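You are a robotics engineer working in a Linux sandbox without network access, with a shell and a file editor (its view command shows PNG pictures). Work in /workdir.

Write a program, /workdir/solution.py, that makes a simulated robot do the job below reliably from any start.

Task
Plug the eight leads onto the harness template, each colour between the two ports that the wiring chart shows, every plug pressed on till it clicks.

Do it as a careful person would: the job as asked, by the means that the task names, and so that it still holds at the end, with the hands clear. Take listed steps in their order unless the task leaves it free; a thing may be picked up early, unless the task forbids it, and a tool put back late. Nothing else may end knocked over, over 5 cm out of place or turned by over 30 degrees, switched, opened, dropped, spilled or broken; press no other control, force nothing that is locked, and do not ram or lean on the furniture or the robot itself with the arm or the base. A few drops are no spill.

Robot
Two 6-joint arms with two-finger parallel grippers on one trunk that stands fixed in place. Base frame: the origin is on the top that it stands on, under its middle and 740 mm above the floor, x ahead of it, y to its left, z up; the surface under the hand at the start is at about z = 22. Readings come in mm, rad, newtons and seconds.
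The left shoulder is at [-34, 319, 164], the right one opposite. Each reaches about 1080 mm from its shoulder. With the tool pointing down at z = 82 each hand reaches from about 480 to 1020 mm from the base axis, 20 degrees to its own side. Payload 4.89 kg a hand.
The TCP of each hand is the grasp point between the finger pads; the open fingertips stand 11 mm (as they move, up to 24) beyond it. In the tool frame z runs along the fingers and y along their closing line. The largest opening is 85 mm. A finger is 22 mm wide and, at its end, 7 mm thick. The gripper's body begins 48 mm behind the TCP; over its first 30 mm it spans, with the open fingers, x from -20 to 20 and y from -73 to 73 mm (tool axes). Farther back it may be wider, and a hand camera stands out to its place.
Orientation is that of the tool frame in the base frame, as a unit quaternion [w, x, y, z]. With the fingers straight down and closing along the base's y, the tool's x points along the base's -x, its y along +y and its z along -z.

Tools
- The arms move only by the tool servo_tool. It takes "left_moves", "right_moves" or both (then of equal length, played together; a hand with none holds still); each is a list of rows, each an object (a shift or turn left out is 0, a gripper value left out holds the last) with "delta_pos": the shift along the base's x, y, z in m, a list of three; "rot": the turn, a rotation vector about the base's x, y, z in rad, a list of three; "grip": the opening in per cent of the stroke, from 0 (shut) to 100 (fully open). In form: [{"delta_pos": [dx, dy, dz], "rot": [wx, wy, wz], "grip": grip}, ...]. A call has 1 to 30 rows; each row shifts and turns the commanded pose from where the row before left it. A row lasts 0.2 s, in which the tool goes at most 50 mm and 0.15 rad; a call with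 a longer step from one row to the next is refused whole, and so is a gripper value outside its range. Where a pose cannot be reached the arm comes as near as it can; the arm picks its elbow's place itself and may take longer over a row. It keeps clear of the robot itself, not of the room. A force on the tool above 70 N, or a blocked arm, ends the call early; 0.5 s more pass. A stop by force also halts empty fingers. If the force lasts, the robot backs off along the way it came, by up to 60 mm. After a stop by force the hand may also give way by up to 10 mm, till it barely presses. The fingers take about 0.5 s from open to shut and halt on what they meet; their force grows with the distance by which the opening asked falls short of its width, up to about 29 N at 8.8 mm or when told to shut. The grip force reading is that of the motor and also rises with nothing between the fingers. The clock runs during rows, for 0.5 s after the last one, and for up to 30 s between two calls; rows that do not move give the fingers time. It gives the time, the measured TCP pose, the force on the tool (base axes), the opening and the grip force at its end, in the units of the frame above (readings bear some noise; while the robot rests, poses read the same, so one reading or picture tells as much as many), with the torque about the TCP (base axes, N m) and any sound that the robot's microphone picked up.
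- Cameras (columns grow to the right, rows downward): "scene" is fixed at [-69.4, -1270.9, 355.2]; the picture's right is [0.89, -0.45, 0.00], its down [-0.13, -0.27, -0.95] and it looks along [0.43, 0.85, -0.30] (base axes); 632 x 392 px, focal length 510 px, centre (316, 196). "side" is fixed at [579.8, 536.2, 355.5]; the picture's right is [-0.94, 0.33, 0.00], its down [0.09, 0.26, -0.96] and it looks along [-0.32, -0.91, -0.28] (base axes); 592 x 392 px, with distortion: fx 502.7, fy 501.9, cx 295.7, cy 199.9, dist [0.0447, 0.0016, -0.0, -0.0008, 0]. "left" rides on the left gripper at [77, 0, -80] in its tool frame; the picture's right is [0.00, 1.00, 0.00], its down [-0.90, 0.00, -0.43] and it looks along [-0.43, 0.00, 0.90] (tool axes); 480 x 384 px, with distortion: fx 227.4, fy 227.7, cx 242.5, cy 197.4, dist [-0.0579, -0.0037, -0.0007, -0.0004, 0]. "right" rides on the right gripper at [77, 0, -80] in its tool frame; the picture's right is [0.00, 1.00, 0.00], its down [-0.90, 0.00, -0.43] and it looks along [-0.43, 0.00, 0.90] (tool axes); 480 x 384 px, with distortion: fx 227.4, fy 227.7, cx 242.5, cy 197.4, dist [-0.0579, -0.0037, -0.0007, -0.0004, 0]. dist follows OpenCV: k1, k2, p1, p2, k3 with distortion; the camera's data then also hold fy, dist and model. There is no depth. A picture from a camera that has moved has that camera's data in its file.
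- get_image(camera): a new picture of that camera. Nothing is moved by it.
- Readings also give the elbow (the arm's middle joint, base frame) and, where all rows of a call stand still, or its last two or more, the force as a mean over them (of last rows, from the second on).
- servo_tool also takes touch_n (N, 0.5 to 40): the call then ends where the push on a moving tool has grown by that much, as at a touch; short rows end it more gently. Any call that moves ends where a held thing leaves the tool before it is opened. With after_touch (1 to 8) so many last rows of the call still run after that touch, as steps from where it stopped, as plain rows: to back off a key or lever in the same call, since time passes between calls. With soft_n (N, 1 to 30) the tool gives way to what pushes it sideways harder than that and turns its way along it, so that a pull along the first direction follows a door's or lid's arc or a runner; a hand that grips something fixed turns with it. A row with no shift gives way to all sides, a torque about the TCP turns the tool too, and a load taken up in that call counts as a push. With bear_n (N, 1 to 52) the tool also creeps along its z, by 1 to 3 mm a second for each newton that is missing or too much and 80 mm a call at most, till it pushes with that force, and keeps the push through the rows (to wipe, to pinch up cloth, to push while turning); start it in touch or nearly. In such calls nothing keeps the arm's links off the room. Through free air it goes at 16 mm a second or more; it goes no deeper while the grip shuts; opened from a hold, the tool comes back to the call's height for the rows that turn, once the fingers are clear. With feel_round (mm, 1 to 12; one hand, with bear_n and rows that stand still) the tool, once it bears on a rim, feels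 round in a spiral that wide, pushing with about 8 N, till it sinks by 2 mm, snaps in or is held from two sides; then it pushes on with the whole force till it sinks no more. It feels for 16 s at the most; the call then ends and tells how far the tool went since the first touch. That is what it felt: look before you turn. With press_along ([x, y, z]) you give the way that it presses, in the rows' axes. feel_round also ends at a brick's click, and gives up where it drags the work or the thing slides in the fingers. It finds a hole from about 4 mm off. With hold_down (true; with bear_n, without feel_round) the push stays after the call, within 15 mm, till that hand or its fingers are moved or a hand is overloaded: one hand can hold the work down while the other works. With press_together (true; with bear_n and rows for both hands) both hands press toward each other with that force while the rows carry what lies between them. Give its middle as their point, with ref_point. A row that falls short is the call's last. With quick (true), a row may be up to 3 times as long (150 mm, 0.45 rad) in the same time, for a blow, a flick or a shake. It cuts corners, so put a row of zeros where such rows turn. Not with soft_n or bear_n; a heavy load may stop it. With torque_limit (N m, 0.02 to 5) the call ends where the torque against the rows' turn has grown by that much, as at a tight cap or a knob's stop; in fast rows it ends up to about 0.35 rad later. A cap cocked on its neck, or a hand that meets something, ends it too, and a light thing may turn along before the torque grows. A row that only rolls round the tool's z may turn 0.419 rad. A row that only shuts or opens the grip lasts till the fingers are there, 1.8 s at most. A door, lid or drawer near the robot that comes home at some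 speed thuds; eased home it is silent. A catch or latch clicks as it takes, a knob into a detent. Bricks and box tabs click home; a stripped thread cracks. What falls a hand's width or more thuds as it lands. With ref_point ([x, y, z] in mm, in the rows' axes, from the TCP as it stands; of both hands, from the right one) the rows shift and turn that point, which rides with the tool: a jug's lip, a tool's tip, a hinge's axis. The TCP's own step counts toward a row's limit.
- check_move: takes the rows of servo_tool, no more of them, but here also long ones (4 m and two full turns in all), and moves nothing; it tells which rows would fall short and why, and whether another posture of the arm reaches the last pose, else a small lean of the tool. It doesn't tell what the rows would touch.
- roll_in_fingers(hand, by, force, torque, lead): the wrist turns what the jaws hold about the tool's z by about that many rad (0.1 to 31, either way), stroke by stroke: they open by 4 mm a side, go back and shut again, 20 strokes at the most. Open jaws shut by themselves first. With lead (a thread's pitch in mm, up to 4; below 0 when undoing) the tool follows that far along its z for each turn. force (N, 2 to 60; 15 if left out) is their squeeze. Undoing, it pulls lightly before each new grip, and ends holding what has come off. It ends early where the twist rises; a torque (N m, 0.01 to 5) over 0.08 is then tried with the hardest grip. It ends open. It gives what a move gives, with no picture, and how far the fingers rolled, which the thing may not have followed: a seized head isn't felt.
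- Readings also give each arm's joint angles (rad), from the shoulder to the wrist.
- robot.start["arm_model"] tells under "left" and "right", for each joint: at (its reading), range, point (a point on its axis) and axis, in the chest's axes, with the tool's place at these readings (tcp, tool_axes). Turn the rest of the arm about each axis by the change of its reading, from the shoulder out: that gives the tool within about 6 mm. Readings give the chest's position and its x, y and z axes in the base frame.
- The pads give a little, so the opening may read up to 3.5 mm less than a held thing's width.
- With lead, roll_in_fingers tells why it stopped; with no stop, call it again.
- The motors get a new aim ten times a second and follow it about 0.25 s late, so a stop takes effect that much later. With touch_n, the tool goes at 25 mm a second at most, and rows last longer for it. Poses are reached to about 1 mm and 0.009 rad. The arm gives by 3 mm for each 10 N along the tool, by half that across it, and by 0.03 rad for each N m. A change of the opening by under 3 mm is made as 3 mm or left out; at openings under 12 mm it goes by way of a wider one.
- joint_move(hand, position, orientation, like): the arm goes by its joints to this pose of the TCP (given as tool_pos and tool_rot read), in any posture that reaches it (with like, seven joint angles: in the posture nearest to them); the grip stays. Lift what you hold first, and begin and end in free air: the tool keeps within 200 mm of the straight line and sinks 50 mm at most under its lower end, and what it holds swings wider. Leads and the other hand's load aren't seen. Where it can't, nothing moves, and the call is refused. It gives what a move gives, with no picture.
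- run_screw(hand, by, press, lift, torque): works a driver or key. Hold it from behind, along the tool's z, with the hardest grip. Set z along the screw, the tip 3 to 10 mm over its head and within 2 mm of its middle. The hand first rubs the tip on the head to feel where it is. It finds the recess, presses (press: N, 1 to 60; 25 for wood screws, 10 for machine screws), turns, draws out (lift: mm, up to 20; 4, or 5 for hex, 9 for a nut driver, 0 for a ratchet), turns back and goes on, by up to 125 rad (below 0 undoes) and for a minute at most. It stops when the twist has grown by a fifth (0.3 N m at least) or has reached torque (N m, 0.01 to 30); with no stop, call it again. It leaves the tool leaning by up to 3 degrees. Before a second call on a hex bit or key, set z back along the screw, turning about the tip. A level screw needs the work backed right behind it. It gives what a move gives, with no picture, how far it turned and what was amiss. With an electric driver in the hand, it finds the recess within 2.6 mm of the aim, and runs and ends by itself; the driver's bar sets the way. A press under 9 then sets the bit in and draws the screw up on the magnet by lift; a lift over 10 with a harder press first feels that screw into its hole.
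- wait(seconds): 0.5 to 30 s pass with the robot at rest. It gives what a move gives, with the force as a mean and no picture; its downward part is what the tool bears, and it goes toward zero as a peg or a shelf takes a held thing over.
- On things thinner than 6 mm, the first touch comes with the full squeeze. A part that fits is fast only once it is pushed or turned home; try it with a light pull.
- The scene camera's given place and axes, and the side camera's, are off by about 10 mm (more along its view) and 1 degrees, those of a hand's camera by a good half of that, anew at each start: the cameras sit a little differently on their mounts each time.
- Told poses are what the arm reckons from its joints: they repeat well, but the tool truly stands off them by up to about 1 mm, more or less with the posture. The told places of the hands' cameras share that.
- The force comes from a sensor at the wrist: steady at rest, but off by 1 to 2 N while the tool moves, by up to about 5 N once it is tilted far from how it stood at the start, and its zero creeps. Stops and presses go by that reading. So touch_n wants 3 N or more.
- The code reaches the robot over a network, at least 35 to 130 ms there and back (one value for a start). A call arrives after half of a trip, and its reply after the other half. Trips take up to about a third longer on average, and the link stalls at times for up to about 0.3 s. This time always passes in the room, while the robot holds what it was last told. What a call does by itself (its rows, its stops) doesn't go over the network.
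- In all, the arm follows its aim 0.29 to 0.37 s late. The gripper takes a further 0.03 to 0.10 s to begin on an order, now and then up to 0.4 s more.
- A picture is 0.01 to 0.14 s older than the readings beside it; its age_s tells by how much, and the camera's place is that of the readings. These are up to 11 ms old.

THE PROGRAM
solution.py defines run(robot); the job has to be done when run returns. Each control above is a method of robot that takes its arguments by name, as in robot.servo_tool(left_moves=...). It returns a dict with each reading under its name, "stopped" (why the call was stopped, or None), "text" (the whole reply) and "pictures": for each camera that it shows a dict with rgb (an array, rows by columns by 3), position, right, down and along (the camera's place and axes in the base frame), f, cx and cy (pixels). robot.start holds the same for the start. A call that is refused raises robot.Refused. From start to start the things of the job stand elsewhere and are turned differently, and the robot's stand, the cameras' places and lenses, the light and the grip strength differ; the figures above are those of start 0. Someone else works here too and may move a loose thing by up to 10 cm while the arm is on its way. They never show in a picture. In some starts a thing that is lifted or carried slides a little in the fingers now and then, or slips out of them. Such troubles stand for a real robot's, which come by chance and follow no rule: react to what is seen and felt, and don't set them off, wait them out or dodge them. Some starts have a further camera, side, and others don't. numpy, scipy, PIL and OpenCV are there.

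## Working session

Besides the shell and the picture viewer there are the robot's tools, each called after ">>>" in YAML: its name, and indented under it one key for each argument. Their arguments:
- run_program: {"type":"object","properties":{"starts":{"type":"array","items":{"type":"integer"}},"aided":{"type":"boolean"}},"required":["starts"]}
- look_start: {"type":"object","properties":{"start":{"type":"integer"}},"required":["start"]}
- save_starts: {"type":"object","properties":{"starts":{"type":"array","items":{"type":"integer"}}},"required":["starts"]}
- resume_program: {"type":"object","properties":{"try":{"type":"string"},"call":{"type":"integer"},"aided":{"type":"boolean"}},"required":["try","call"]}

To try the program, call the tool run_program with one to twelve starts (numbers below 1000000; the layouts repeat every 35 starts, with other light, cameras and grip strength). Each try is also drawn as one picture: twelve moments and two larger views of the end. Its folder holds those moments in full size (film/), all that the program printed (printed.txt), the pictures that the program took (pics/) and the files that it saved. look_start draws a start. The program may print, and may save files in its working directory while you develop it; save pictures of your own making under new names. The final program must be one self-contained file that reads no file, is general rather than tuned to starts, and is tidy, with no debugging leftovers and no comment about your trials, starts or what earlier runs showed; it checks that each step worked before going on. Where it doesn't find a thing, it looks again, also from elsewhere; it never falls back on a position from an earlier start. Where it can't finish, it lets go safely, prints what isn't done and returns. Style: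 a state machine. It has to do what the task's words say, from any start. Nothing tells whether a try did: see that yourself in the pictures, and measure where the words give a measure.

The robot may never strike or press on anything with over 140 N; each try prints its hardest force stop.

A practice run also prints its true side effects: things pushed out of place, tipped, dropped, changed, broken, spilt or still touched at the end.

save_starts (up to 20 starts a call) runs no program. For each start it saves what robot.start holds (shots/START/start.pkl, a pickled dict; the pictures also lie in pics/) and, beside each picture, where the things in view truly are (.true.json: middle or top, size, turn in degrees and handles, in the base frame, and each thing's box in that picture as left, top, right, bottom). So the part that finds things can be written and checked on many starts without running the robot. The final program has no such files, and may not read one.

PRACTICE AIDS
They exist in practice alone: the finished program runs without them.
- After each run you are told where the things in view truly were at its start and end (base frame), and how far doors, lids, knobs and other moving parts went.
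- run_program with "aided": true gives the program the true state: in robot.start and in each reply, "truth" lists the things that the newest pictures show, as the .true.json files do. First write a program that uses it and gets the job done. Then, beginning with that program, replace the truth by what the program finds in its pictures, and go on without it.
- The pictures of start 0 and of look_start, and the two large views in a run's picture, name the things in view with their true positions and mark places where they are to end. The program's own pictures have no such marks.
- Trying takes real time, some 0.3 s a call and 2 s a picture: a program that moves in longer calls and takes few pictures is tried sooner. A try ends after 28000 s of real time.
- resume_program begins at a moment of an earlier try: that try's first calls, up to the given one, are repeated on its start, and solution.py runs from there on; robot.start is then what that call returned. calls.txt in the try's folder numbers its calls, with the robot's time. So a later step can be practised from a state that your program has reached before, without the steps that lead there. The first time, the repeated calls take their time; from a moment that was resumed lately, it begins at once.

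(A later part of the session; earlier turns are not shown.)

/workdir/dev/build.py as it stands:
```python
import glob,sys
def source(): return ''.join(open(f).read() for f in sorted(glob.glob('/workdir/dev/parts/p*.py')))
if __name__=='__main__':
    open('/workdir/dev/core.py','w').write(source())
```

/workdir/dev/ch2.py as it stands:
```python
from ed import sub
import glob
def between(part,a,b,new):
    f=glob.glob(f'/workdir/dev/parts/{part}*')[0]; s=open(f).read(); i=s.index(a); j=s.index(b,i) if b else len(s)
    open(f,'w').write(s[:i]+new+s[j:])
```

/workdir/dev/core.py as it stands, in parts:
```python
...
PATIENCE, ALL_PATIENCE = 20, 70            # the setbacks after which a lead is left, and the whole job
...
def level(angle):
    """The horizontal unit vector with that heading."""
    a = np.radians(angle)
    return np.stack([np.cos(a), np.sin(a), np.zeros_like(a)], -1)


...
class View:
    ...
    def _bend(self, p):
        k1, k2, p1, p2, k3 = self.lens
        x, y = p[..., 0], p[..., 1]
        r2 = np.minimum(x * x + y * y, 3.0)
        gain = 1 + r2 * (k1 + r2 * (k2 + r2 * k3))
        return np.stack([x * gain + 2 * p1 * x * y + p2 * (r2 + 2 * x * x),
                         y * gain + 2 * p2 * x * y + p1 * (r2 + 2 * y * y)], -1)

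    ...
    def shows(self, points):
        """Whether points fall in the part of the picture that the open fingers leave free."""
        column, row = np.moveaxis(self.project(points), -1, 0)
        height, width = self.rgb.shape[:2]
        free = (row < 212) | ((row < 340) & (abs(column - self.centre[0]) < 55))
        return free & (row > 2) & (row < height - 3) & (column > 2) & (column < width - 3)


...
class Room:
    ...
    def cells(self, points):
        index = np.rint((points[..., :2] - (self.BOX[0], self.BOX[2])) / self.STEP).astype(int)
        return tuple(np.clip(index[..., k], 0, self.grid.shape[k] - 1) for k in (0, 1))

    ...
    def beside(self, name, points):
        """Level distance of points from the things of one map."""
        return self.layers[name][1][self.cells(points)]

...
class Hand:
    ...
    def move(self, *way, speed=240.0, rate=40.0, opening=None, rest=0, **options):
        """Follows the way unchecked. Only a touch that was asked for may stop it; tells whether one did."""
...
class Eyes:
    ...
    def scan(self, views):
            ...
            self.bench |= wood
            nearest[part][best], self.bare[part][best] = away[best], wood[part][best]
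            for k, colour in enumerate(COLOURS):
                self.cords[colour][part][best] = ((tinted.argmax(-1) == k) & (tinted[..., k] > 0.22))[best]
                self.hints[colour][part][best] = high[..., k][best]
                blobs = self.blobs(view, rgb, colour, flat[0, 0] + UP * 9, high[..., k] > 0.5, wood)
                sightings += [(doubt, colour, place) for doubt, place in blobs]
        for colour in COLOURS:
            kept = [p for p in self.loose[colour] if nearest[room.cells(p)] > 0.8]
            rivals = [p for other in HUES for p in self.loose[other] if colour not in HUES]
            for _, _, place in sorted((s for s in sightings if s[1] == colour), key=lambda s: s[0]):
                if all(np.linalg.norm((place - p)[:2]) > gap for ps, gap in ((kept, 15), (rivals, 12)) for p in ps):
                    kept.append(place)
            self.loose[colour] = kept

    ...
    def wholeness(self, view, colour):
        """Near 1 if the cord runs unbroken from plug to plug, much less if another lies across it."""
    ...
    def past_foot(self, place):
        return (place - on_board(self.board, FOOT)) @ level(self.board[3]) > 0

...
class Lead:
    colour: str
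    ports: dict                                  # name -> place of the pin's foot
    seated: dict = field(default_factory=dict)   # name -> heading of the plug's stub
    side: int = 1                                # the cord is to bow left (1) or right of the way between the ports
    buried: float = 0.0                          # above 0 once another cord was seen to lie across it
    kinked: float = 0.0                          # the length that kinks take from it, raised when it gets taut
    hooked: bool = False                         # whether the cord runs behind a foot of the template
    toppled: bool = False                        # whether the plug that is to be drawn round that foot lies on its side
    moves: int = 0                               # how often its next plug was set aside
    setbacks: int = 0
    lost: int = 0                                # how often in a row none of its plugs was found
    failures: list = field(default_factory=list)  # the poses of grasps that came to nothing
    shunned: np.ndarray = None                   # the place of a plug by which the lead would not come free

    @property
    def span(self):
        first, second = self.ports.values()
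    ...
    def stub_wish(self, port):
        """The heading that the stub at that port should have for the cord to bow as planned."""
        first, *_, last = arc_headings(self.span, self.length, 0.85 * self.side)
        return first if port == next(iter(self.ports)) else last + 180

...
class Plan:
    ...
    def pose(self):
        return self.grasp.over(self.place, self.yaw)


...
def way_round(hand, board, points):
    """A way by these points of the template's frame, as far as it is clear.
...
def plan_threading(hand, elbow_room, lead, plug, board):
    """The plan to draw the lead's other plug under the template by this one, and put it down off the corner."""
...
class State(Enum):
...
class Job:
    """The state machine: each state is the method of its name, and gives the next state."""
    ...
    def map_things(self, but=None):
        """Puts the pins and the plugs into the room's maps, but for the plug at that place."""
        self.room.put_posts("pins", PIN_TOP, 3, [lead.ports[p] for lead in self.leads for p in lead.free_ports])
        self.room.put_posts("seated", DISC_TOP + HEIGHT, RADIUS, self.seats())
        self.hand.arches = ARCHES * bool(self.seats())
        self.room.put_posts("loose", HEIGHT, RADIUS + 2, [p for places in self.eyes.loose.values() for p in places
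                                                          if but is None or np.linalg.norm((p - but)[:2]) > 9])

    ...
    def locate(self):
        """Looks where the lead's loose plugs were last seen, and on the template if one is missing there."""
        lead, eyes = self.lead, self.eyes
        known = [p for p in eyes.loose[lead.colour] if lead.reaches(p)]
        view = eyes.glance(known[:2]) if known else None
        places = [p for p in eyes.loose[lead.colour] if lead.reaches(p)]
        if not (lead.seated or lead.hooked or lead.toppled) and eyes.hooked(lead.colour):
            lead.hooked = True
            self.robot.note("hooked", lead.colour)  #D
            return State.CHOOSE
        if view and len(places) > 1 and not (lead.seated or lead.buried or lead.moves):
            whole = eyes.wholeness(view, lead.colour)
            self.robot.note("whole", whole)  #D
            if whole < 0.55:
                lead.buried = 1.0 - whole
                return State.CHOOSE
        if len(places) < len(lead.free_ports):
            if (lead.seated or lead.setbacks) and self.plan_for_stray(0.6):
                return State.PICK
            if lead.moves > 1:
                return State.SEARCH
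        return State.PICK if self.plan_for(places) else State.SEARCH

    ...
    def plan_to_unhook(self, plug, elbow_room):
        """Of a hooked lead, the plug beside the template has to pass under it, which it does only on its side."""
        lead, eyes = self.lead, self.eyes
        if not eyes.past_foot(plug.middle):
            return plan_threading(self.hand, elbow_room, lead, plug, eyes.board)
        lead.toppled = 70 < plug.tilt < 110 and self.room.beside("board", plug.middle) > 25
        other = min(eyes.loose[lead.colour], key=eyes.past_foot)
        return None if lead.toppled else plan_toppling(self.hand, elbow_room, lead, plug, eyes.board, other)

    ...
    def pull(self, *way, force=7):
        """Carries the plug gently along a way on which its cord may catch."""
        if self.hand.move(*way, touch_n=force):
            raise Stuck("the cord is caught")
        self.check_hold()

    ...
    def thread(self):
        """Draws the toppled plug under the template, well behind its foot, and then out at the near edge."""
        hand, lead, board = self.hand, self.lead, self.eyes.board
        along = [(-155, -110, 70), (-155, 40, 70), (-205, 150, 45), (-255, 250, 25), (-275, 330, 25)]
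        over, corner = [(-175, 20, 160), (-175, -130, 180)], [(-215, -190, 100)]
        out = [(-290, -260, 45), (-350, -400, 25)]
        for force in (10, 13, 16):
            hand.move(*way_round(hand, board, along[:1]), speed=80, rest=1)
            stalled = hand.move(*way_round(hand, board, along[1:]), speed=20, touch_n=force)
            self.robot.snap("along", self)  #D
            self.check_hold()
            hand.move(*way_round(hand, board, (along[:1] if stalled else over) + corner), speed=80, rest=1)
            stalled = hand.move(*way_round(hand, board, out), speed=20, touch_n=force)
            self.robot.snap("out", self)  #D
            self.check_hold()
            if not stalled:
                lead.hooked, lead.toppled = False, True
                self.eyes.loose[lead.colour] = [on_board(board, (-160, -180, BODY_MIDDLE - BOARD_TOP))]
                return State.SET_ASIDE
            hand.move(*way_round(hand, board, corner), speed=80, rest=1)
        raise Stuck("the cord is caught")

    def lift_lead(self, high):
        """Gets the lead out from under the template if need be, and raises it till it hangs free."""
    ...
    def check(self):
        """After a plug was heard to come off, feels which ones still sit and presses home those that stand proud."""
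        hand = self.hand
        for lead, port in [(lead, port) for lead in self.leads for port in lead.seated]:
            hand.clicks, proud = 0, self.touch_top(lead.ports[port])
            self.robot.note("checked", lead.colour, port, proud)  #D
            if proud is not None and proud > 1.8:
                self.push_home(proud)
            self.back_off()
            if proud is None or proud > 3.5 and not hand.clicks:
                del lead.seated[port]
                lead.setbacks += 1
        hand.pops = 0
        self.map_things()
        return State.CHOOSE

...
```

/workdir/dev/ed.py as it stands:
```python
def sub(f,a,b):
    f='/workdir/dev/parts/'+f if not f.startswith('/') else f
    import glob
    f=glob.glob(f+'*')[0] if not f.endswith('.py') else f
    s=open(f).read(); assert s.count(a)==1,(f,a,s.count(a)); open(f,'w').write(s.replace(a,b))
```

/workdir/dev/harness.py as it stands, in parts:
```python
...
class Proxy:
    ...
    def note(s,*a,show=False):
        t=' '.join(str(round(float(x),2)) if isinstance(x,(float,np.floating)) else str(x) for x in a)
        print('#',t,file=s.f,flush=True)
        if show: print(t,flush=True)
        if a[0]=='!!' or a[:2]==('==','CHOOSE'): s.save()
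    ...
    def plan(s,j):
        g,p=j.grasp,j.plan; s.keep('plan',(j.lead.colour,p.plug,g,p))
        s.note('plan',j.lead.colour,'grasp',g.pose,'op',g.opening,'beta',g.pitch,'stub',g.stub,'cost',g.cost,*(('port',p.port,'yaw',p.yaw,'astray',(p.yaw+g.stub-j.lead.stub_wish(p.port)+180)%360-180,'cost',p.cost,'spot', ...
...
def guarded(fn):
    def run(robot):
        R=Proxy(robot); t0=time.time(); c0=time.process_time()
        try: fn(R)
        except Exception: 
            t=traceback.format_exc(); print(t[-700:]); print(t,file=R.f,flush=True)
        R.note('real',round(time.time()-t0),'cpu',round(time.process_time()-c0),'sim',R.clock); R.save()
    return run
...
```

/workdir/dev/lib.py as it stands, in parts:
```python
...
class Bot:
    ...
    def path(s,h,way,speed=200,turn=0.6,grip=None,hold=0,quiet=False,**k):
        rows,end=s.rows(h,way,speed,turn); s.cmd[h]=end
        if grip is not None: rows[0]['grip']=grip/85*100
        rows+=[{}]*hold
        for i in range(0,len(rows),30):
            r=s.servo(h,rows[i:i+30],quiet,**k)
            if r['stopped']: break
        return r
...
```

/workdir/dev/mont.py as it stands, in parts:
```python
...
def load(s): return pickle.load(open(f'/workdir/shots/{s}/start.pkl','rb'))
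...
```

View /workdir/dev/a.png

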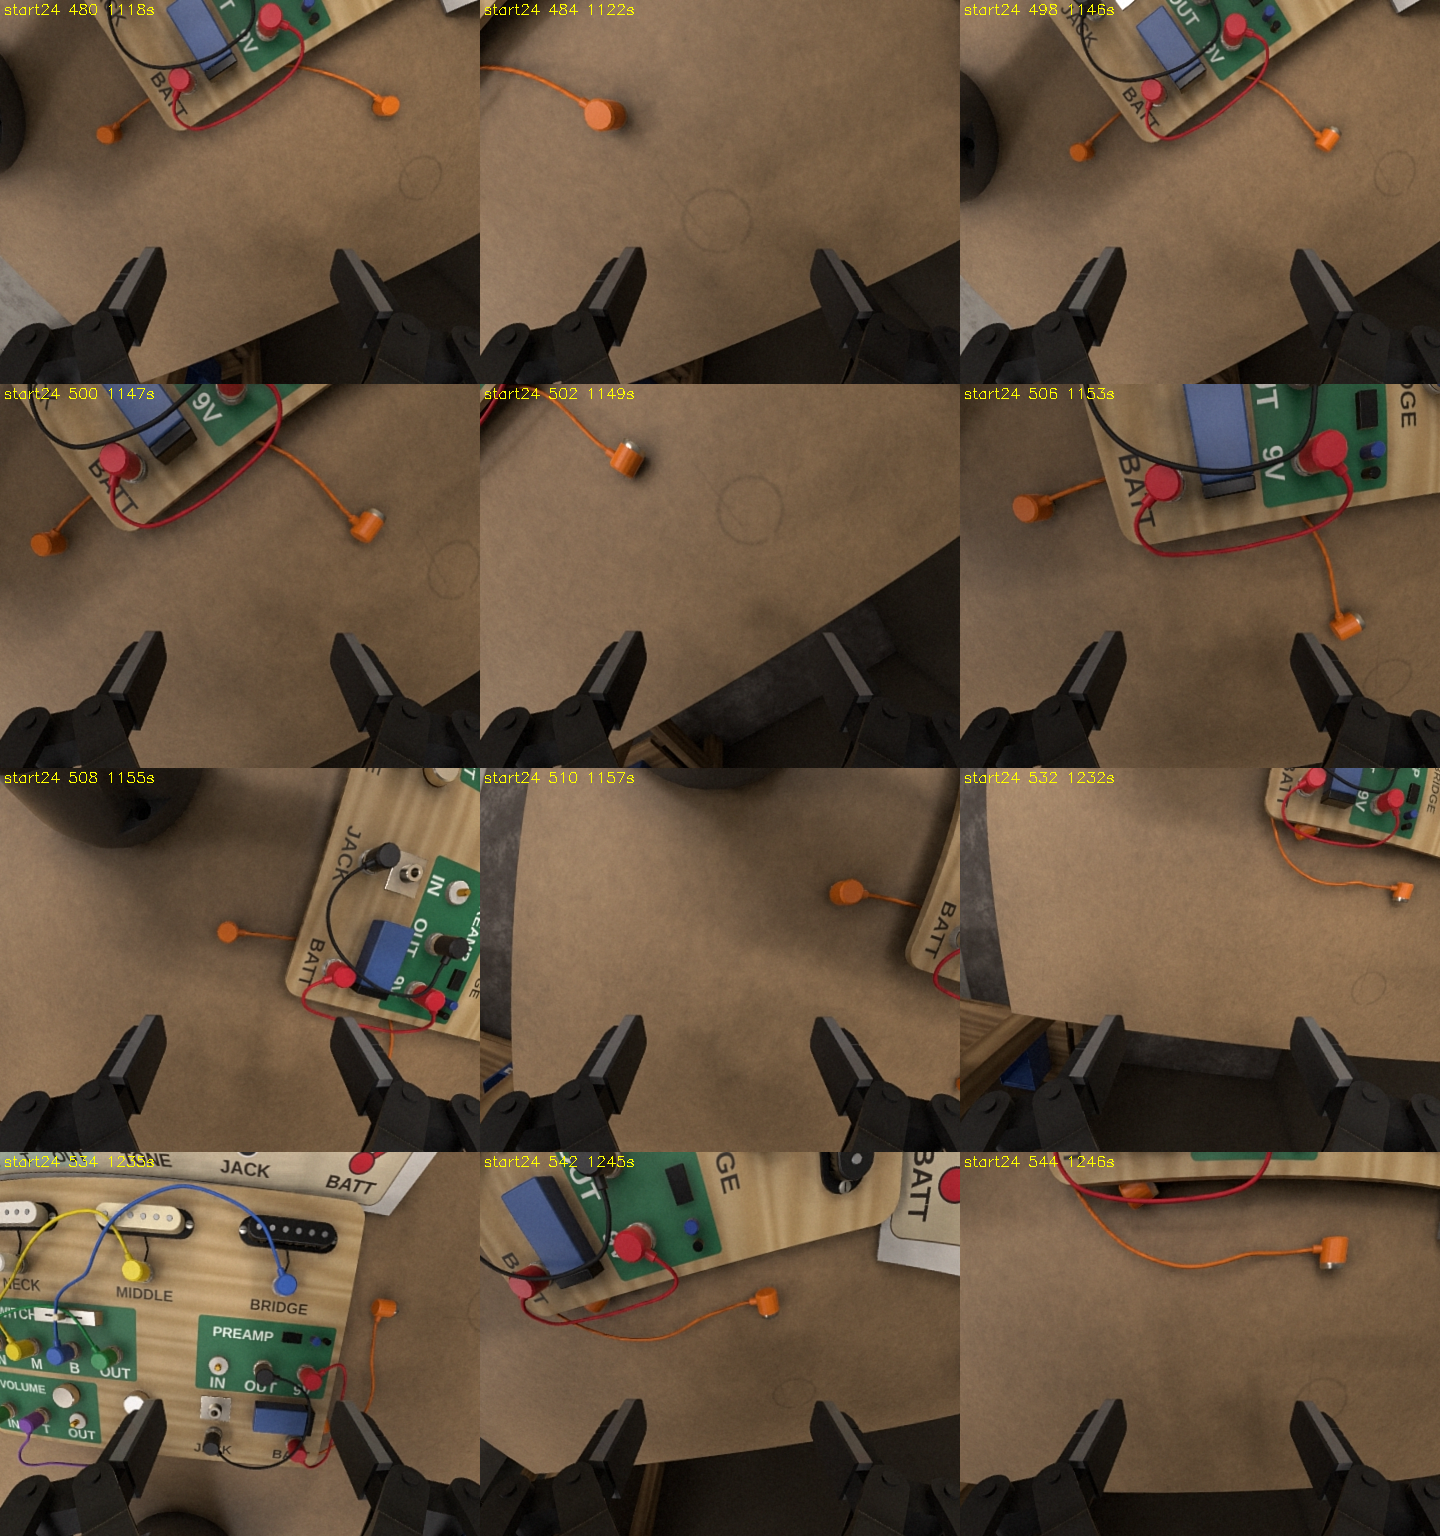

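```bash
cd /workdir/dev; export PYTHONPATH=$PYTHONPATH:.; ls ../runs | grep 036; grep -l THREAD ../runs/036*/trace.txt; f=../runs/036_start356/trace.txt; n=$(grep -n "== THREAD" $f | head -1 | cut -d: -f1); sed -n "$((n-8)),$((n+45))p" $f | cut -c1-220
```

```text
036_start351
036_start353
036_start354
036_start356
036_start357
036_start358
036_start359
036_start360
036_start362
036_start363
036_start365
036_start366
../runs/036_start356/trace.txt
../runs/036_start357/trace.txt
../runs/036_start359/trace.txt
# plan blue grasp [ 164.4 -496.1   11.1   -9.2   35. ] op 30.0 beta 35.0 stub 0.0 cost 1.47 aside [ 194.9 -732.    10.5   41.1   35. ] 2.39 
# == PICK blue
694 1416.1 6  [178.0, -498.7, 65.9] F [-1.83, 0.49, -1.89] M [0.06, -0.1, 0.02] op 30.0 0.0  
695 1418.2 7 {'touch_n': 6} [178.2, -498.1, 30.7] F [-2.4, 0.0, -2.1] M [0.04, -0.07, 0.05] op 30.0 0.2  
696 1419.4 1  [178.1, -498.2, 30.7] F [-2.48, -0.05, -2.29] M [0.01, -0.05, 0.05] op 16.0 42.4  
697 pic
# snap gripped 697
698 1421.8 2 {'touch_n': 7} [184.2, -498.8, 70.6] F [-2.0, -0.3, -2.2] M [0.06, -0.01, 0.0] op 16.0 42.1  
# == THREAD blue
699 1423.8 6  [225.7, -502.8, 112.5] F [-2.9, -0.4, -2.5] M [0.14, -0.14, -0.11] op 16.0 43.5  
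700 1429.8 26 {'touch_n': 10} [227.9, -404.7, 112.4] F [-1.8, -0.5, -1.9] M [0.08, -0.04, -0.01] op 16.0 42.9  
701 1435.7 26 {'touch_n': 10} [211.2, -310.7, 103.4] F [-0.5, -1.6, -3.2] M [-0.14, 0.12, 0.07] op 16.0 43.1  
702 1437.6 24 {'touch_n': 10} [205.6, -298.9, 99.0] F [-1.1, -5.9, -5.1] M [-0.23, 0.03, 0.0] op 16.0 42.6 stopped in row 6 (right hand): TOUCH 
703 pic
# snap along 703
704 1442.8 22  [167.3, -575.5, 144.0] F [-2.0, 0.7, -2.6] M [-0.06, 0.02, 0.12] op 16.0 42.9  
705 1448.4 24 {'touch_n': 10} [112.9, -632.9, 100.4] F [-1.1, 0.1, -2.0] M [0.04, 0.07, 0.07] op 16.0 42.6  
706 1453.7 24 {'touch_n': 10} [75.5, -697.4, 86.6] F [1.5, 3.4, -3.0] M [0.16, -0.15, 0.06] op 16.0 42.5 stopped in row 24 (right hand): TOUCH 
707 pic
# snap out 707
708 1456.9 12  [164.7, -584.1, 143.5] F [-2.8, -0.1, -1.9] M [0.09, -0.17, -0.09] op 16.0 43.0  
709 1459.3 8  [223.5, -506.7, 112.9] F [-2.7, -0.2, -2.0] M [0.16, -0.17, -0.14] op 16.0 41.9  
710 1463.5 17 {'touch_n': 13} [225.6, -444.2, 113.2] F [-2.2, -0.6, -1.9] M [0.16, -0.1, -0.07] op 16.0 42.5  
711 1467.4 16 {'touch_n': 13} [227.3, -384.4, 112.7] F [-1.6, -0.3, -1.6] M [0.05, -0.05, 0.0] op 16.0 42.8  
712 1473.0 24 {'touch_n': 13} [205.9, -301.7, 101.0] F [-0.4, -8.1, -6.3] M [-0.19, 0.13, -0.09] op 16.0 42.8  
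713 1478.3 23 {'touch_n': 13} [171.1, -221.6, 83.5] F [-0.5, 0.1, -2.2] M [-0.09, 0.12, 0.09] op 15.5 43.0  
714 1483.7 23 {'touch_n': 13} [132.1, -143.6, 67.8] F [-0.7, -0.3, -2.1] M [-0.06, 0.09, 0.08] op 15.5 42.7  
715 1489.0 23 {'touch_n': 13} [107.1, -56.7, 65.8] F [-0.9, 0.4, -1.3] M [-0.09, 0.01, 0.1] op 15.5 43.0  
716 pic
# snap along 716
717 1494.2 21  [199.8, -340.5, 189.5] F [-1.7, -0.2, -2.3] M [-0.04, 0.04, 0.07] op 15.5 42.2  
718 1499.3 22  [167.3, -588.3, 141.3] F [-2.1, 0.5, -1.6] M [0.03, -0.1, 0.01] op 15.5 43.1  
719 1504.9 24 {'touch_n': 13} [107.6, -641.0, 101.2] F [-2.1, 0.0, -2.1] M [0.16, -0.08, -0.07] op 15.5 42.5  
720 1510.5 24 {'touch_n': 13} [66.3, -714.4, 90.3] F [-1.9, -0.1, -2.0] M [0.12, -0.05, -0.06] op 15.5 43.2  
721 1515.8 23 {'touch_n': 13} [34.1, -791.9, 93.1] F [-1.9, 0.1, -2.1] M [0.09, -0.03, -0.03] op 15.5 42.6  
722 pic
# snap out 722
# == SET_ASIDE blue
# setting [ 194.9 -732.    10.5   41.1   35. ] False lean 0.0 from (array([ 172.6, -497.4,   12.6]), array([ 223.5, -506.5,    0. ]))
723 1520.2 4 {'touch_n': 7} [113.7, -760.2, 74.3] F [-1.8, -0.3, -2.3] M [0.02, 0.02, 0.05] op 15.5 42.3  
724 1524.3 4 {'touch_n': 7} [189.6, -728.7, 55.7] F [-0.1, 0.2, -0.8] M [-0.08, 0.06, 0.08] op 15.5 43.1  
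725 1525.9 1 {'touch_n': 7} [208.3, -721.0, 50.4] F [-0.6, 0.5, -1.1] M [-0.16, 0.03, 0.11] op 15.5 42.9  
726 1528.3 9 {'touch_n': 3} [208.5, -720.9, 33.4] F [-0.4, 0.7, -0.2] M [-0.19, 0.07, 0.14] op 15.5 42.2 stopped in row 9 (right hand): TOUCH 
# set at 3.01
727 pic
# snap set 727
728 1529.5 1  [208.5, -720.9, 33.4] F [-0.12, 0.84, -0.78] M [-0.19, 0.06, 0.14] op 26.0 0.0  
729 1531.0 3  [208.4, -720.8, 65.5] F [-0.2, 0.3, -1.6] M [-0.15, 0.12, 0.07] op 26.0 0.1  
# == CHOOSE blue
# options blue-1:-16.7 blue+1:-16.1
# == LOCATE blue
730 1533.2 7  [275.2, -641.8, 112.8] F [0.3, -0.4, 0.0] M [0.05, 0.06, 0.01] op 85.3 0.0  
731 pic
732 1538.9 24  [354.6, -484.9, 138.1] F [0.9, -0.6, 1.0] M [0.07, 0.16, 0.0] op 85.3 0.1  
```

```bash
cd /workdir/dev; for f in $(grep -l "== THREAD" ../runs/03[2-6]*/trace.txt); do echo -n "$(echo $f | cut -d/ -f3): "; awk '/^# ==/{s=$3; if(p=="THREAD")printf "->%s | ",s; p=s} p=="THREAD"&&/touch_n/{t=($0~/TOUCH/); match($0,/touch_n.: [0-9]+/); f=substr($0,RSTART+10,RLENGTH-10)} p=="THREAD"&&/snap (along|out)/{printf "%s%s%s ",$3,f,(t?"x":"")}' $f; echo; done; cat harness.py
```

```text
035_start181: along10x out10x along13x out13 ->SET_ASIDE | 
035_start182: along10x out10x along13x out13x along16x out16 ->SET_ASIDE | 
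035_start184: along10x out10x along13 out13 ->SET_ASIDE | 
035_start216: along10x out10x along13 out13 ->SET_ASIDE | 
035_start217: along10x out10x along13x out13 ->SET_ASIDE | 
035_start219: along10 out10 ->SET_ASIDE | 
035_start251: along10x ->RECOVER | along10x out10x along13x out13 ->SET_ASIDE | 
035_start252: along10x out10x along13 out13 ->SET_ASIDE | 
035_start254: along10x out10x along13 out13 ->SET_ASIDE | 
035_start286: ->RECOVER | ->RECOVER | ->RECOVER | 
035_start287: ->RECOVER | 
035_start289: ->RECOVER | 
036_start356: along10x out10x along13 out13 ->SET_ASIDE | 
036_start357: along10 out10 ->SET_ASIDE | 
036_start359: along10 out10 ->SET_ASIDE | 
import pickle,time,sys,traceback,numpy as np
np.set_printoptions(suppress=True,precision=1,linewidth=220)
def desc(f):
    hd=lambda v:np.degrees(np.arctan2(v[1],v[0]))
    return 'none' if f is None else '%s t%.0f top%.0f stub%.0f/%.0f m%.2f %s'%(f.middle,f.tilt,hd(f.axis),hd(f.stub),np.degrees(np.arcsin(f.stub[2])),f.match,getattr(f,'results',[])[:3])
LIMIT=5400
class Proxy:
    def __init__(s,robot):
        s._r=robot; s.t0=time.time(); s.start=robot.start; s.Refused=robot.Refused; s.n=0; s.log=[]; s.truth=robot.start.get('truth'); s.clock=0; s.f=open('trace.txt','w'); s.last=robot.start
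    def __getattr__(s,name):
        def call(**k):
            if time.time()-s.t0>LIMIT or s.n>1800: raise RuntimeError('watchdog')
            s.n+=1; r=getattr(s._r,name)(**k); s.clock=r.get('clock',s.clock)
            if name=='get_image':
                s.truth=r.get('truth'); d=r['pictures'][k['camera']]; d['call']=s.n; d['cam']=k['camera']
                s.log.append(('pic',s.n,{a:b for a,b in d.items() if a!='rgb'},s.truth,{a:b for a,b in s.last.items() if a.startswith('right')}))
                print(s.n,'pic',file=s.f,flush=True)
            elif 'right_tool_pos' in r:
                s.last=r
                extra=[l[:300] for l in r['text'].split('\n') if not l.startswith(('left','right','chest','clock','stopped'))]
                print(s.n,r['clock'],len(k.get('right_moves',[])),{a:b for a,b in k.items() if 'moves' not in a} or '',r['right_tool_pos'],'F',r.get('right_mean force',r['right_contact_force']),'M',r['right_moment'],'op',r['right_opening'],r['right_grasp_force'],(r['stopped'] or '').replace('the force on the tool changed by as much as was asked','TOUCH').split('; the commanded')[0],extra or '',file=s.f,flush=True)
            return r
        return call
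    def note(s,*a,show=False):
        t=' '.join(str(round(float(x),2)) if isinstance(x,(float,np.floating)) else str(x) for x in a)
        print('#',t,file=s.f,flush=True)
        if show: print(t,flush=True)
        if a[0]=='!!' or a[:2]==('==','CHOOSE'): s.save()
    def trouble(s,*a):
        if isinstance(sys.exc_info()[1],(ValueError,IndexError)): print('CRASH',traceback.format_exc(),file=s.f,flush=True); print('CRASH',s.n,traceback.format_exc()[-300:])
        s.note('!!',*a,str(sys.exc_info()[1])[:150])
    def keep(s,tag,obj): s.log.append((tag,s.n,obj))
    def pics(s,n=1): return [e[1] for e in s.log if e[0]=='pic'][-n:]
    def exam(s,c,p,f):
        if f is not None: f.patches=None; f.results=[(round(r[0]),round(r[1].tilt)) for r in sorted(f.results,key=lambda r:r[0])]
        s.keep('exam',(c,p,s.pics(3),f)); s.note('exam',c,p,desc(f))
    def plan(s,j):
        g,p=j.grasp,j.plan; s.keep('plan',(j.lead.colour,p.plug,g,p))
        s.note('plan',j.lead.colour,'grasp',g.pose,'op',g.opening,'beta',g.pitch,'stub',g.stub,'cost',g.cost,*(('port',p.port,'yaw',p.yaw,'astray',(p.yaw+g.stub-j.lead.stub_wish(p.port)+180)%360-180,'cost',p.cost,'spot',p.spot) if p.port else ('aside',p.pose,p.cost,'relay' if p.way else '')))
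    def snap(s,tag,j):
        j.hand.look(); s.keep('snap',(tag,j.lead and j.lead.colour,s.n,j.grasp,j.plan)); s.note('snap',tag,s.n)
    def plugs(s,c): return [t for t in s.truth or [] if t['name']==c+' plug']
    def save(s): pickle.dump(s.log,open('log.pkl','wb'))
def guarded(fn):
    def run(robot):
        R=Proxy(robot); t0=time.time(); c0=time.process_time()
        try: fn(R)
        except Exception: 
            t=traceback.format_exc(); print(t[-700:]); print(t,file=R.f,flush=True)
        R.note('real',round(time.time()-t0),'cpu',round(time.process_time()-c0),'sim',R.clock); R.save()
    return run
def loadlog(run):
    import cv2
    L=pickle.load(open(run+'/log.pkl','rb'))
    import glob,os
    files=sorted((f for f in glob.glob(run+'/pics/*_right.png') if int(os.path.basename(f).split('_')[0])>0),key=lambda f:int(os.path.basename(f).split('_')[0]))
    ents=[e for e in L if e[0]=='pic' and e[2]['cam']=='right']
    files=files[len(files)-len(ents):] if len(files)>len(ents) else files
    idx={e[1]:(e,f) for e,f in zip(ents,files)}
    class Pics(dict):
        order=[e[1] for e in ents]
        def __missing__(s,n):
            e,f=idx[n]; d=dict(e[2]); d['rgb']=cv2.imread(f)[:,:,::-1].copy(); d['truth']=e[3]; d['state']=e[4]; d['file']=f; s[n]=d; return d
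    return L,Pics()
def park(R):
    d=(np.array([400,400,380])-R.start['left_tool_pos'])/1000; n=int(np.linalg.norm(d)/.048)+1
    return R.servo_tool(left_moves=[{'delta_pos':list(d/n)}]*n)
```

```bash
cd /workdir/dev; for r in 035_start181 035_start182 035_start217 035_start251 035_start184 035_start216 035_start219 036_start357; do f=../runs/$r/trace.txt; echo $r; awk '/^# ==/{p=$3} p=="THREAD"&&/touch_n/' $f | sed 's/{.touch_n.: //; s/} / /; s/M \[.*\] op/op/; s/stopped.*TOUCH/X/' | awk '{$2="";$3="";print}' | awk '/X/||!(NR%1)' | cut -c1-70 | paste - - | head -20; done; python - <<'E'
import pickle
L=pickle.load(open('../runs/036_start356/log.pkl','rb'))
for e in L:
    if e[0]=='pic' and e[3]:
        t=[t for t in e[3] if 'blue' in t['name']]
        if t: print(t[:3]); break
E
```

```text
035_start181
80   10 [230.3, -395.6, 113.0] F [-0.3, 0.5, 0.1] op 16.0 30.9	81   10 [216.3, -308.1, 105.5] F [-0.6, -3.8, -1.5] op 16.0 30.9
82   10 [209.1, -295.1, 101.3] F [1.0, -7.3, -2.7] op 16.0 30.5 X	85   10 [116.0, -629.4, 101.9] F [-0.7, 1.4, 0.9] op 16.0 30.8
86   10 [72.7, -706.4, 88.7] F [1.0, 2.2, 0.1] op 16.0 30.8	87   10 [61.2, -734.9, 88.7] F [3.9, 5.3, 0.2] op 16.0 30.1 X
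91   13 [230.3, -441.9, 112.9] F [-0.7, 1.0, 1.4] op 16.0 30.6	92   13 [232.0, -382.5, 113.2] F [-0.7, 1.1, 1.0] op 16.0 31.0
93   13 [211.3, -298.0, 101.7] F [-0.5, 0.6, 0.4] op 15.7 30.5	94   13 [175.7, -220.0, 83.9] F [0.4, -1.7, -0.5] op 15.7 30.2
95   13 [156.0, -178.7, 74.5] F [1.8, -4.5, -1.1] op 15.7 30.6 X	99   13 [112.9, -630.8, 101.1] F [-0.4, 1.3, 0.9] op 15.7 30.5
100   13 [71.3, -708.1, 90.0] F [0.2, 1.4, 0.4] op 15.7 30.8	101   13 [36.7, -791.3, 91.9] F [-0.5, 1.9, 1.1] op 15.7 30.8
035_start182
82   10 [255.2, -439.4, 116.2] F [-0.2, -0.2, -1.2] op 16.1 41.1	83   10 [235.3, -372.3, 113.5] F [-1.5, 0.6, -1.1] op 16.1 40.7
84   10 [215.7, -318.7, 105.4] F [0.7, -4.4, -3.6] op 16.1 40.8 X	87   10 [106.3, -641.5, 97.7] F [1.5, 2.1, -2.5] op 16.1 40.3
88   10 [85.9, -671.1, 86.4] F [1.8, 2.9, -2.0] op 16.1 40.7 X	92   13 [227.9, -443.2, 112.6] F [-1.4, 0.7, -1.5] op 16.1 41.0
93   13 [229.7, -384.0, 112.7] F [-1.4, 1.0, -1.1] op 16.1 41.1	94   13 [209.0, -298.1, 101.1] F [0.3, 0.8, -0.2] op 16.1 40.7
95   13 [192.0, -259.6, 90.4] F [1.7, -7.1, -3.4] op 16.1 40.5 X	98   13 [113.7, -631.6, 101.9] F [-0.8, 1.4, -1.7] op 16.1 40.6
99   13 [85.0, -676.2, 86.3] F [5.0, 6.1, -3.1] op 16.1 41.2 X	103   16 [227.8, -442.8, 113.1] F [-1.4, 0.6, -1.4] op 16.1 40.8
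104   16 [228.9, -384.1, 112.9] F [-1.4, 1.2, -1.2] op 16.1 41.0	105   16 [208.6, -298.9, 101.4] F [-0.6, 1.0, -0.1] op 16.1 41.1
106   16 [173.1, -221.3, 83.9] F [0.3, -0.1, -0.7] op 16.1 40.8	107   16 [149.9, -174.5, 71.7] F [5.5, -11.9, -3.6] op 16.1 41.3 X
111   16 [114.7, -630.2, 102.3] F [0.9, 3.9, -2.1] op 16.1 40.6	112   16 [71.2, -706.2, 88.0] F [-0.5, 1.8, -2.0] op 16.1 40.9
113   16 [35.0, -792.3, 90.3] F [-1.3, 1.1, -2.2] op 16.1 40.4	
035_start217
99   10 [230.1, -397.2, 111.5] F [-0.2, 0.6, 0.2] op 16.1 40.2	100   10 [217.2, -314.5, 104.2] F [0.2, -4.2, -2.2] op 15.6 39.3 X
103   10 [116.4, -630.6, 101.5] F [-0.4, 0.7, 0.1] op 15.6 39.6	104   10 [73.2, -705.4, 87.7] F [4.0, 4.6, -1.3] op 15.6 39.5
105   10 [70.9, -715.3, 86.6] F [5.1, 5.8, -2.6] op 15.6 39.4 X	109   13 [229.8, -442.1, 112.0] F [-0.2, 0.3, 0.0] op 15.6 40.2
110   13 [231.2, -383.6, 111.8] F [-0.7, 0.1, -0.6] op 15.6 39.8	111   13 [210.0, -298.6, 100.9] F [-0.3, -0.3, -0.3] op 15.6 39.8
112   13 [174.7, -220.7, 83.3] F [0.1, -0.1, -0.3] op 15.6 40.2	113   13 [156.9, -184.6, 74.7] F [2.3, -6.7, -0.3] op 15.6 39.5 X
117   13 [113.2, -631.0, 100.4] F [-0.7, 0.9, 0.2] op 15.6 40.2	118   13 [70.6, -709.0, 89.4] F [-0.6, 0.8, -0.4] op 15.6 40.2
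119   13 [35.8, -792.2, 91.9] F [0.2, 0.7, -0.3] op 15.6 40.0	
035_start251
80   10 [227.1, -395.1, 111.6] F [1.4, 0.4, -0.2] op 15.9 28.8	81   10 [212.3, -308.3, 103.8] F [1.8, -4.3, -2.4] op 15.9 28.9
82   10 [195.1, -271.8, 94.8] F [2.0, -4.8, -2.2] op 15.5 29.0 X	85   10 [110.1, -628.1, 101.5] F [1.2, 0.6, -0.2] op 15.5 28.8
86   10 [67.2, -703.9, 88.8] F [1.9, 1.7, -0.7] op 15.5 28.5	87   10 [56.7, -729.7, 89.9] F [0.6, 0.9, -0.1] op 0.0 23.6 stopped in
134   10 [227.1, -396.6, 111.9] F [1.4, 0.4, 0.2] op 15.9 28.7	135   10 [212.6, -306.9, 104.5] F [1.7, -0.4, -0.1] op 15.9 28.9
136   10 [203.5, -287.9, 99.5] F [2.6, -1.8, -0.6] op 15.5 28.9 X	139   10 [109.4, -631.9, 100.6] F [1.4, 1.0, 0.1] op 15.5 28.8
140   10 [67.1, -709.3, 88.9] F [4.7, 3.6, -1.7] op 15.5 28.2	141   10 [65.0, -715.4, 87.8] F [5.8, 4.0, -1.5] op 15.5 28.8 X
145   13 [225.7, -442.4, 112.1] F [0.6, 0.6, 0.1] op 15.5 28.2	146   13 [227.3, -382.4, 112.0] F [1.3, 0.0, -0.3] op 15.5 28.6
147   13 [206.3, -297.6, 101.2] F [1.9, 0.0, -0.4] op 15.5 28.4	148   13 [171.2, -219.2, 83.4] F [2.3, -0.8, -0.3] op 15.5 29.3
149   13 [158.1, -192.1, 76.4] F [5.7, -8.1, -2.2] op 15.9 29.6 X	153   13 [112.0, -630.4, 103.1] F [1.0, 1.1, 0.0] op 15.5 29.1
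154   13 [67.8, -705.9, 88.8] F [0.8, 1.3, -0.3] op 15.5 28.9	155   13 [32.2, -792.1, 92.0] F [1.1, 0.7, -0.3] op 15.5 28.5
035_start184
102   10 [228.3, -398.2, 112.9] F [0.6, 0.9, 0.1] op 16.0 34.5	103   10 [216.3, -320.1, 106.4] F [1.0, -3.4, -2.5] op 16.0 35.0 X
106   10 [113.5, -632.8, 101.3] F [0.5, 1.0, -0.4] op 16.0 34.6	107   10 [70.3, -710.1, 88.5] F [0.7, 1.3, -1.5] op 16.0 34.3
108   10 [60.2, -735.3, 87.9] F [1.8, 1.9, -1.6] op 15.6 34.7 X	112   13 [227.5, -444.1, 112.5] F [0.2, -0.1, -1.3] op 15.6 34.7
113   13 [228.8, -385.0, 112.6] F [0.6, 0.0, -1.1] op 15.6 34.7	114   13 [208.0, -299.2, 101.7] F [0.5, 0.7, -0.5] op 15.6 34.7
115   13 [173.1, -221.2, 83.8] F [0.6, -0.2, -0.4] op 15.6 34.7	116   13 [134.2, -142.9, 67.3] F [0.6, 0.3, 0.1] op 15.6 35.3
117   13 [109.3, -56.6, 65.8] F [1.0, 0.1, 0.1] op 15.6 34.9	121   13 [109.2, -640.1, 100.8] F [0.0, 0.1, -2.0] op 15.6 35.0
122   13 [66.7, -713.3, 90.8] F [0.1, 0.4, -2.2] op 15.6 34.8	123   13 [35.3, -791.6, 92.8] F [-0.1, 0.1, -1.2] op 15.6 34.5
035_start216
82   10 [229.2, -396.4, 112.2] F [-0.6, -2.4, -0.5] op 16.0 32.9	83   10 [218.0, -317.8, 105.8] F [-0.5, -6.8, -2.7] op 16.0 32.7 X
86   10 [113.3, -626.8, 101.3] F [0.1, -1.6, -0.1] op 16.0 32.6	87   10 [70.5, -703.2, 88.5] F [1.0, -0.4, -0.2] op 16.0 32.6
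88   10 [59.4, -730.2, 88.2] F [4.4, 2.9, -0.9] op 15.6 32.9 X	92   13 [228.4, -440.7, 112.9] F [0.3, -1.4, 0.0] op 15.6 32.6
93   13 [230.0, -381.6, 112.6] F [-0.2, -2.0, 0.2] op 15.6 32.9	94   13 [208.9, -296.9, 101.7] F [-0.2, -2.1, 0.2] op 15.6 33.1
95   13 [173.7, -217.8, 83.3] F [-0.2, -2.5, 0.1] op 15.6 33.0	96   13 [135.1, -137.5, 67.9] F [0.3, -2.8, 0.0] op 15.6 32.5
97   13 [112.5, -50.8, 66.0] F [-0.4, -1.7, 0.1] op 15.6 32.8	101   13 [109.4, -636.8, 100.8] F [0.9, -0.7, 0.3] op 15.6 32.7
102   13 [67.9, -711.3, 90.5] F [0.2, -0.7, 0.1] op 15.6 33.0	103   13 [34.4, -789.1, 92.5] F [0.2, -0.7, 0.2] op 15.6 33.3
035_start219
102   10 [229.5, -399.3, 112.6] F [0.4, -0.3, -0.8] op 16.0 36.8	103   10 [215.3, -311.8, 105.0] F [0.3, -0.7, -1.2] op 15.6 36.5
104   10 [176.9, -228.3, 86.0] F [1.0, -0.8, -0.4] op 15.6 37.2	105   10 [135.8, -146.6, 69.5] F [0.3, -0.3, -0.7] op 15.6 36.8
106   10 [110.1, -56.8, 67.2] F [0.6, -0.5, -1.2] op 15.6 36.4	110   10 [107.0, -640.5, 100.0] F [-0.4, 0.1, -1.1] op 15.6 36.7
111   10 [67.6, -712.0, 90.2] F [-0.5, -0.1, -1.3] op 15.6 36.7	112   10 [35.4, -789.4, 92.6] F [-0.2, 0.1, -0.6] op 15.6 37.2
036_start357
536   10 [231.2, -403.8, 111.4] F [-0.1, -0.1, -0.1] op 15.9 32.5	537   10 [215.9, -312.5, 103.8] F [0.4, 0.2, -0.1] op 15.9 32.8
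538   10 [177.9, -227.9, 83.1] F [0.4, 0.1, -0.6] op 15.9 33.1	539   10 [137.8, -145.9, 66.6] F [0.1, 0.1, -0.1] op 15.9 32.6
540   10 [111.0, -56.1, 64.3] F [0.0, -0.3, -0.4] op 15.9 32.6	544   10 [109.0, -641.6, 97.1] F [0.9, 1.0, 0.6] op 15.9 32.9
545   10 [70.8, -712.6, 88.0] F [0.8, 0.8, 0.4] op 15.9 33.1	546   10 [36.9, -790.8, 89.6] F [1.1, 0.6, 0.2] op 15.9 32.7
[{'name': 'blue lead', 'centre': [324.0, -554.0, 4.0], 'corners': [[454.0, -601.0, 13.0], [454.0, -601.0, 13.0], [187.0, -566.0, 13.0], [187.0, -566.0, 13.0]], 'top_z': 13.0}, {'name': 'blue plug', 'centre': [179.0, -570.0, 10.0], 'size': [22.0, 16.0, 20.0], 'yaw': 30.0, 'tilt': 0, 'foot_top_z': [0.0, 20.0]}, {'name': 'blue plug', 'centre': [460.0, -607.0, 10.0], 'size': [22.0, 16.0, 20.0], 'yaw': 136.0, 'tilt': 0, 'foot_top_z': [0.0, 20.0]}]
```

```bash
cd /workdir/dev; cp -r parts parts_037; export PYTHONPATH=$PYTHONPATH:.; cat > /tmp/e.py <<'E'
from ch2 import *
sub('p1','''        x, y = p[..., 0], p[..., 1]
''','''        x, y = np.moveaxis(np.clip(p, -3, 3), -1, 0)
''')
sub('p5','''            kept = [p for p in self.loose[colour] if nearest[room.cells(p)] > 0.8]
''','''            kept = [p for p in self.loose[colour] if nearest[room.cells(p)] > 0.8
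                    or not any(view.shows(p + 18 * level(np.arange(0, 360, 30.0))).all() for view in views)]
''')
sub('p7','''        if view and len(places) > 1 and not (lead.seated or lead.buried or lead.moves):
            whole = eyes.wholeness(view, lead.colour)
''','''        if not (lead.seated or lead.buried or lead.moves or lead.setbacks):
            whole = eyes.wholeness(view, lead.colour) if view and len(places) > 1 else 0.3
''')
sub('p7','''        if not eyes.past_foot(plug.middle):
            return plan_threading(self.hand, elbow_room, lead, plug, eyes.board)
''','''        free = [p for p in eyes.loose[lead.colour] if self.room.beside("board", p) > 15]
        if not eyes.past_foot(plug.middle) or lead.tugs and len(free) == 1 and free[0] is plug.middle:
            return plan_threading(self.hand, elbow_room, lead, plug, eyes.board)
''')
sub('p7','''        for force in (10, 13, 16):
            hand.move(*way_round(hand, board, along[:1]), speed=80, rest=1)
''','''        if self.eyes.past_foot(hand.pose[:3]):
            self.pull(*way_round(hand, board, [(-140, -270, 50)] + corner))
        for _ in range(3):
            force, lead.tugs = min(10 + 3 * lead.tugs, 22), lead.tugs + 1
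            hand.move(*way_round(hand, board, along[:1]), speed=80, rest=1)
''')
sub('p6','''    moves: int = 0                               # how often''','''    tugs: int = 0                                # how often it was pulled at for that
    moves: int = 0                               # how often''')
sub('p7','''                del lead.seated[port]
                lead.setbacks += 1
''','''                del lead.seated[port]
                lead.setbacks, lead.moves = lead.setbacks + 1, 1
''')
E
python /tmp/e.py && python build.py && grep -n "def find_stray" -A48 core.py; grep -n "setbacks" parts/p7_job.py
```

```text
537:def find_stray(views, references, balance, board, colour, known):
538-    """(likelihood, place) of a plug of that colour on the template, leaving out those that stand at known places."""
539-    box = np.array(OUTLINE) + [-10, 10, -10, 10]
540-    best = 0.0, None
541-    for height in np.arange(8, 30, 4.0):
542-        grid = on_board(board, box_grid(box, 1.5) + UP * height)
543-        votes, shown = [], []
544-        for view, reference in zip(views, references):
545-            now, before = (cv2.GaussianBlur(v.sample(grid) * balance, (0, 0), 0.7) for v in (view, reference))
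546-            vote = newly_coloured(now, before, colour).astype(np.float32)
547-            vote = cv2.morphologyEx(cv2.morphologyEx(vote, cv2.MORPH_CLOSE, disc(1)), cv2.MORPH_OPEN, disc(2))
548-            free = view.shows(grid)
549-            for foot in known:
550-                ends = view.at_height(view.project(foot + np.outer((0, HEIGHT), UP)), grid[0, 0, 2])
551-                free &= segment_distance(grid, *ends) > RADIUS + 1
552-            votes.append(cv2.GaussianBlur(vote * free, (0, 0), 2.5))
553-            shown.append(cv2.GaussianBlur(free.astype(np.float32), (0, 0), 2.5))
554-        score = np.sum(votes, 0) / (np.sum(shown, 0) + 0.4)
555-        if score.max() > best[0]:
556-            best = score.max(), grid[np.unravel_index(score.argmax(), score.shape)]
557-    return best
558-
559-
560-# ---------------------------------------------------------------- the chart in pictures
561-
562-# The chart leans on a stand and draws the ports as the template has them. Its place is [x, y, yaw] of its foot.
563-CHART_SLOPE, CHART_MIDDLE, CHART_STRETCH = 60.0, 142.5, 1.04
564-CHART_HALF_WIDTH, CHART_LENGTH, CHART_DEPTH = 204.0, 308.0, 190.0
565-
566-
567-def chart_axes(yaw):
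568-    """Up the chart's face, across it, and out of it."""
569-    ahead, slope = level(np.asarray(yaw, float)), np.radians(CHART_SLOPE)
570-    return (ahead * np.cos(slope) + UP * np.sin(slope), np.cross(UP, ahead),
571-            UP * np.cos(slope) - ahead * np.sin(slope))
572-
573-
574-def chart_dots(charts):
575-    up, across, _ = (a[:, None] for a in chart_axes(charts[:, 2]))
576-    ports = np.array(list(PORTS.values()), float)
577-    return (charts * [1, 1, 0])[:, None] + (ports[:, :1] + CHART_MIDDLE) * up + ports[:, 1:] * CHART_STRETCH * across
578-
579-
580-def read_chart(views, balance, near):
581-    """The chart's place and the two ports of each colour, or None if they cannot be read for sure."""
582-    images = [cv2.GaussianBlur(v.rgb * balance, (0, 0), 1.0) for v in views]
583-    marks = []
584-    for rgb in images:
585-        ink = np.max([likeness(rgb, rgb, c) for c in HUES], 0).astype(np.float32)
40:        self.failed, self.setbacks = None, 0
54:                self.failed, self.setbacks = state, self.setbacks + 1
58:                    state = State.RECOVER if self.setbacks < ALL_PATIENCE + 5 else State.WITHDRAW
112:            if not lead.free_ports or lead.setbacks >= PATIENCE:
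121:                cost += 3 * lead.setbacks + 70 * lead.lost
123:        if not options or self.setbacks >= ALL_PATIENCE:
140:        if not (lead.seated or lead.buried or lead.moves or lead.setbacks):
147:            if (lead.seated or lead.setbacks) and self.plan_for_stray(0.6):
168:        lead.setbacks += lead.lost - 1
384:        lead.setbacks += lead.moves > 3
543:                lead.setbacks, lead.moves = lead.setbacks + 1, 1
567:            lead.setbacks += 1
```

```bash
cd /workdir/dev; export PYTHONPATH=$PYTHONPATH:.; python - <<'E'
import glob,pickle,numpy as np,core
for d in sorted(glob.glob('../runs/03[346]_start*')):
    try: L=pickle.load(open(d+'/log.pkl','rb'))
    except Exception as e: continue
    s=[e for e in L if e[0]=='survey']
    if not s: continue
    loose=s[0][2][2]
    print(d[8:],int(d.split('start')[1])%35,{c:len(p) for c,p in loose.items() if len(p)!=2})
E
```

```text
033_start111 6 {}
033_start112 7 {}
033_start114 9 {}
033_start76 6 {}
033_start77 7 {}
033_start79 9 {'black': 3}
033_start86 16 {}
034_start140 0 {}
034_start142 2 {}
034_start145 5 {}
034_start146 6 {}
034_start147 7 {'orange': 3}
034_start149 9 {}
034_start151 11 {'black': 3}
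034_start154 14 {}
034_start156 16 {'black': 3}
034_start157 17 {}
034_start158 18 {'black': 1}
034_start159 19 {}
036_start351 1 {'black': 3}
036_start353 3 {'black': 3}
036_start354 4 {'black': 1}
036_start356 6 {}
036_start357 7 {}
036_start358 8 {}
036_start359 9 {}
036_start360 10 {}
036_start362 12 {}
036_start363 13 {}
036_start365 15 {}
036_start366 16 {'black': 3}
```

```bash
cd /workdir/dev; export PYTHONPATH=$PYTHONPATH:.; cat > /tmp/e.py <<'E'
from ch2 import *
sub('p7','''        if not (lead.seated or lead.buried or lead.moves or lead.setbacks):
            whole = eyes.wholeness(view, lead.colour) if view and len(places) > 1 else 0.3
''','''        if view and len(places) > 1 and not (lead.seated or lead.buried or lead.moves):
            whole = eyes.wholeness(view, lead.colour)
''')
E
python /tmp/e.py && python build.py && cat > x13.py <<'E'
import os; os.environ['OMP_NUM_THREADS']=os.environ['OPENBLAS_NUM_THREADS']='1'
import sys; sys.path.insert(0,'/workdir/dev')
import core, harness
from core import *
harness.LIMIT=1500
class J(Job):
    def make_room(self): return State.FIND_TEMPLATE
    def survey(self):
        for l in self.leads:
            if l.colour!='orange': l.seated={p:l.stub_wish(p) for p in l.ports}
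            else: l.hooked=l.toppled=True; l.tugs=2; l.setbacks=PATIENCE-7
        self.map_things()
        return Job.survey(self)
    def lay_out(self):
        self.lift_lead(self.plan.way[0]); self.robot.note('free',show=True); return State.REPORT
    def withdraw(self): return State.REPORT
run=harness.guarded(lambda R:J(R).run())
E
cp x13.py ../solution.py
```

```text
(no output)
```

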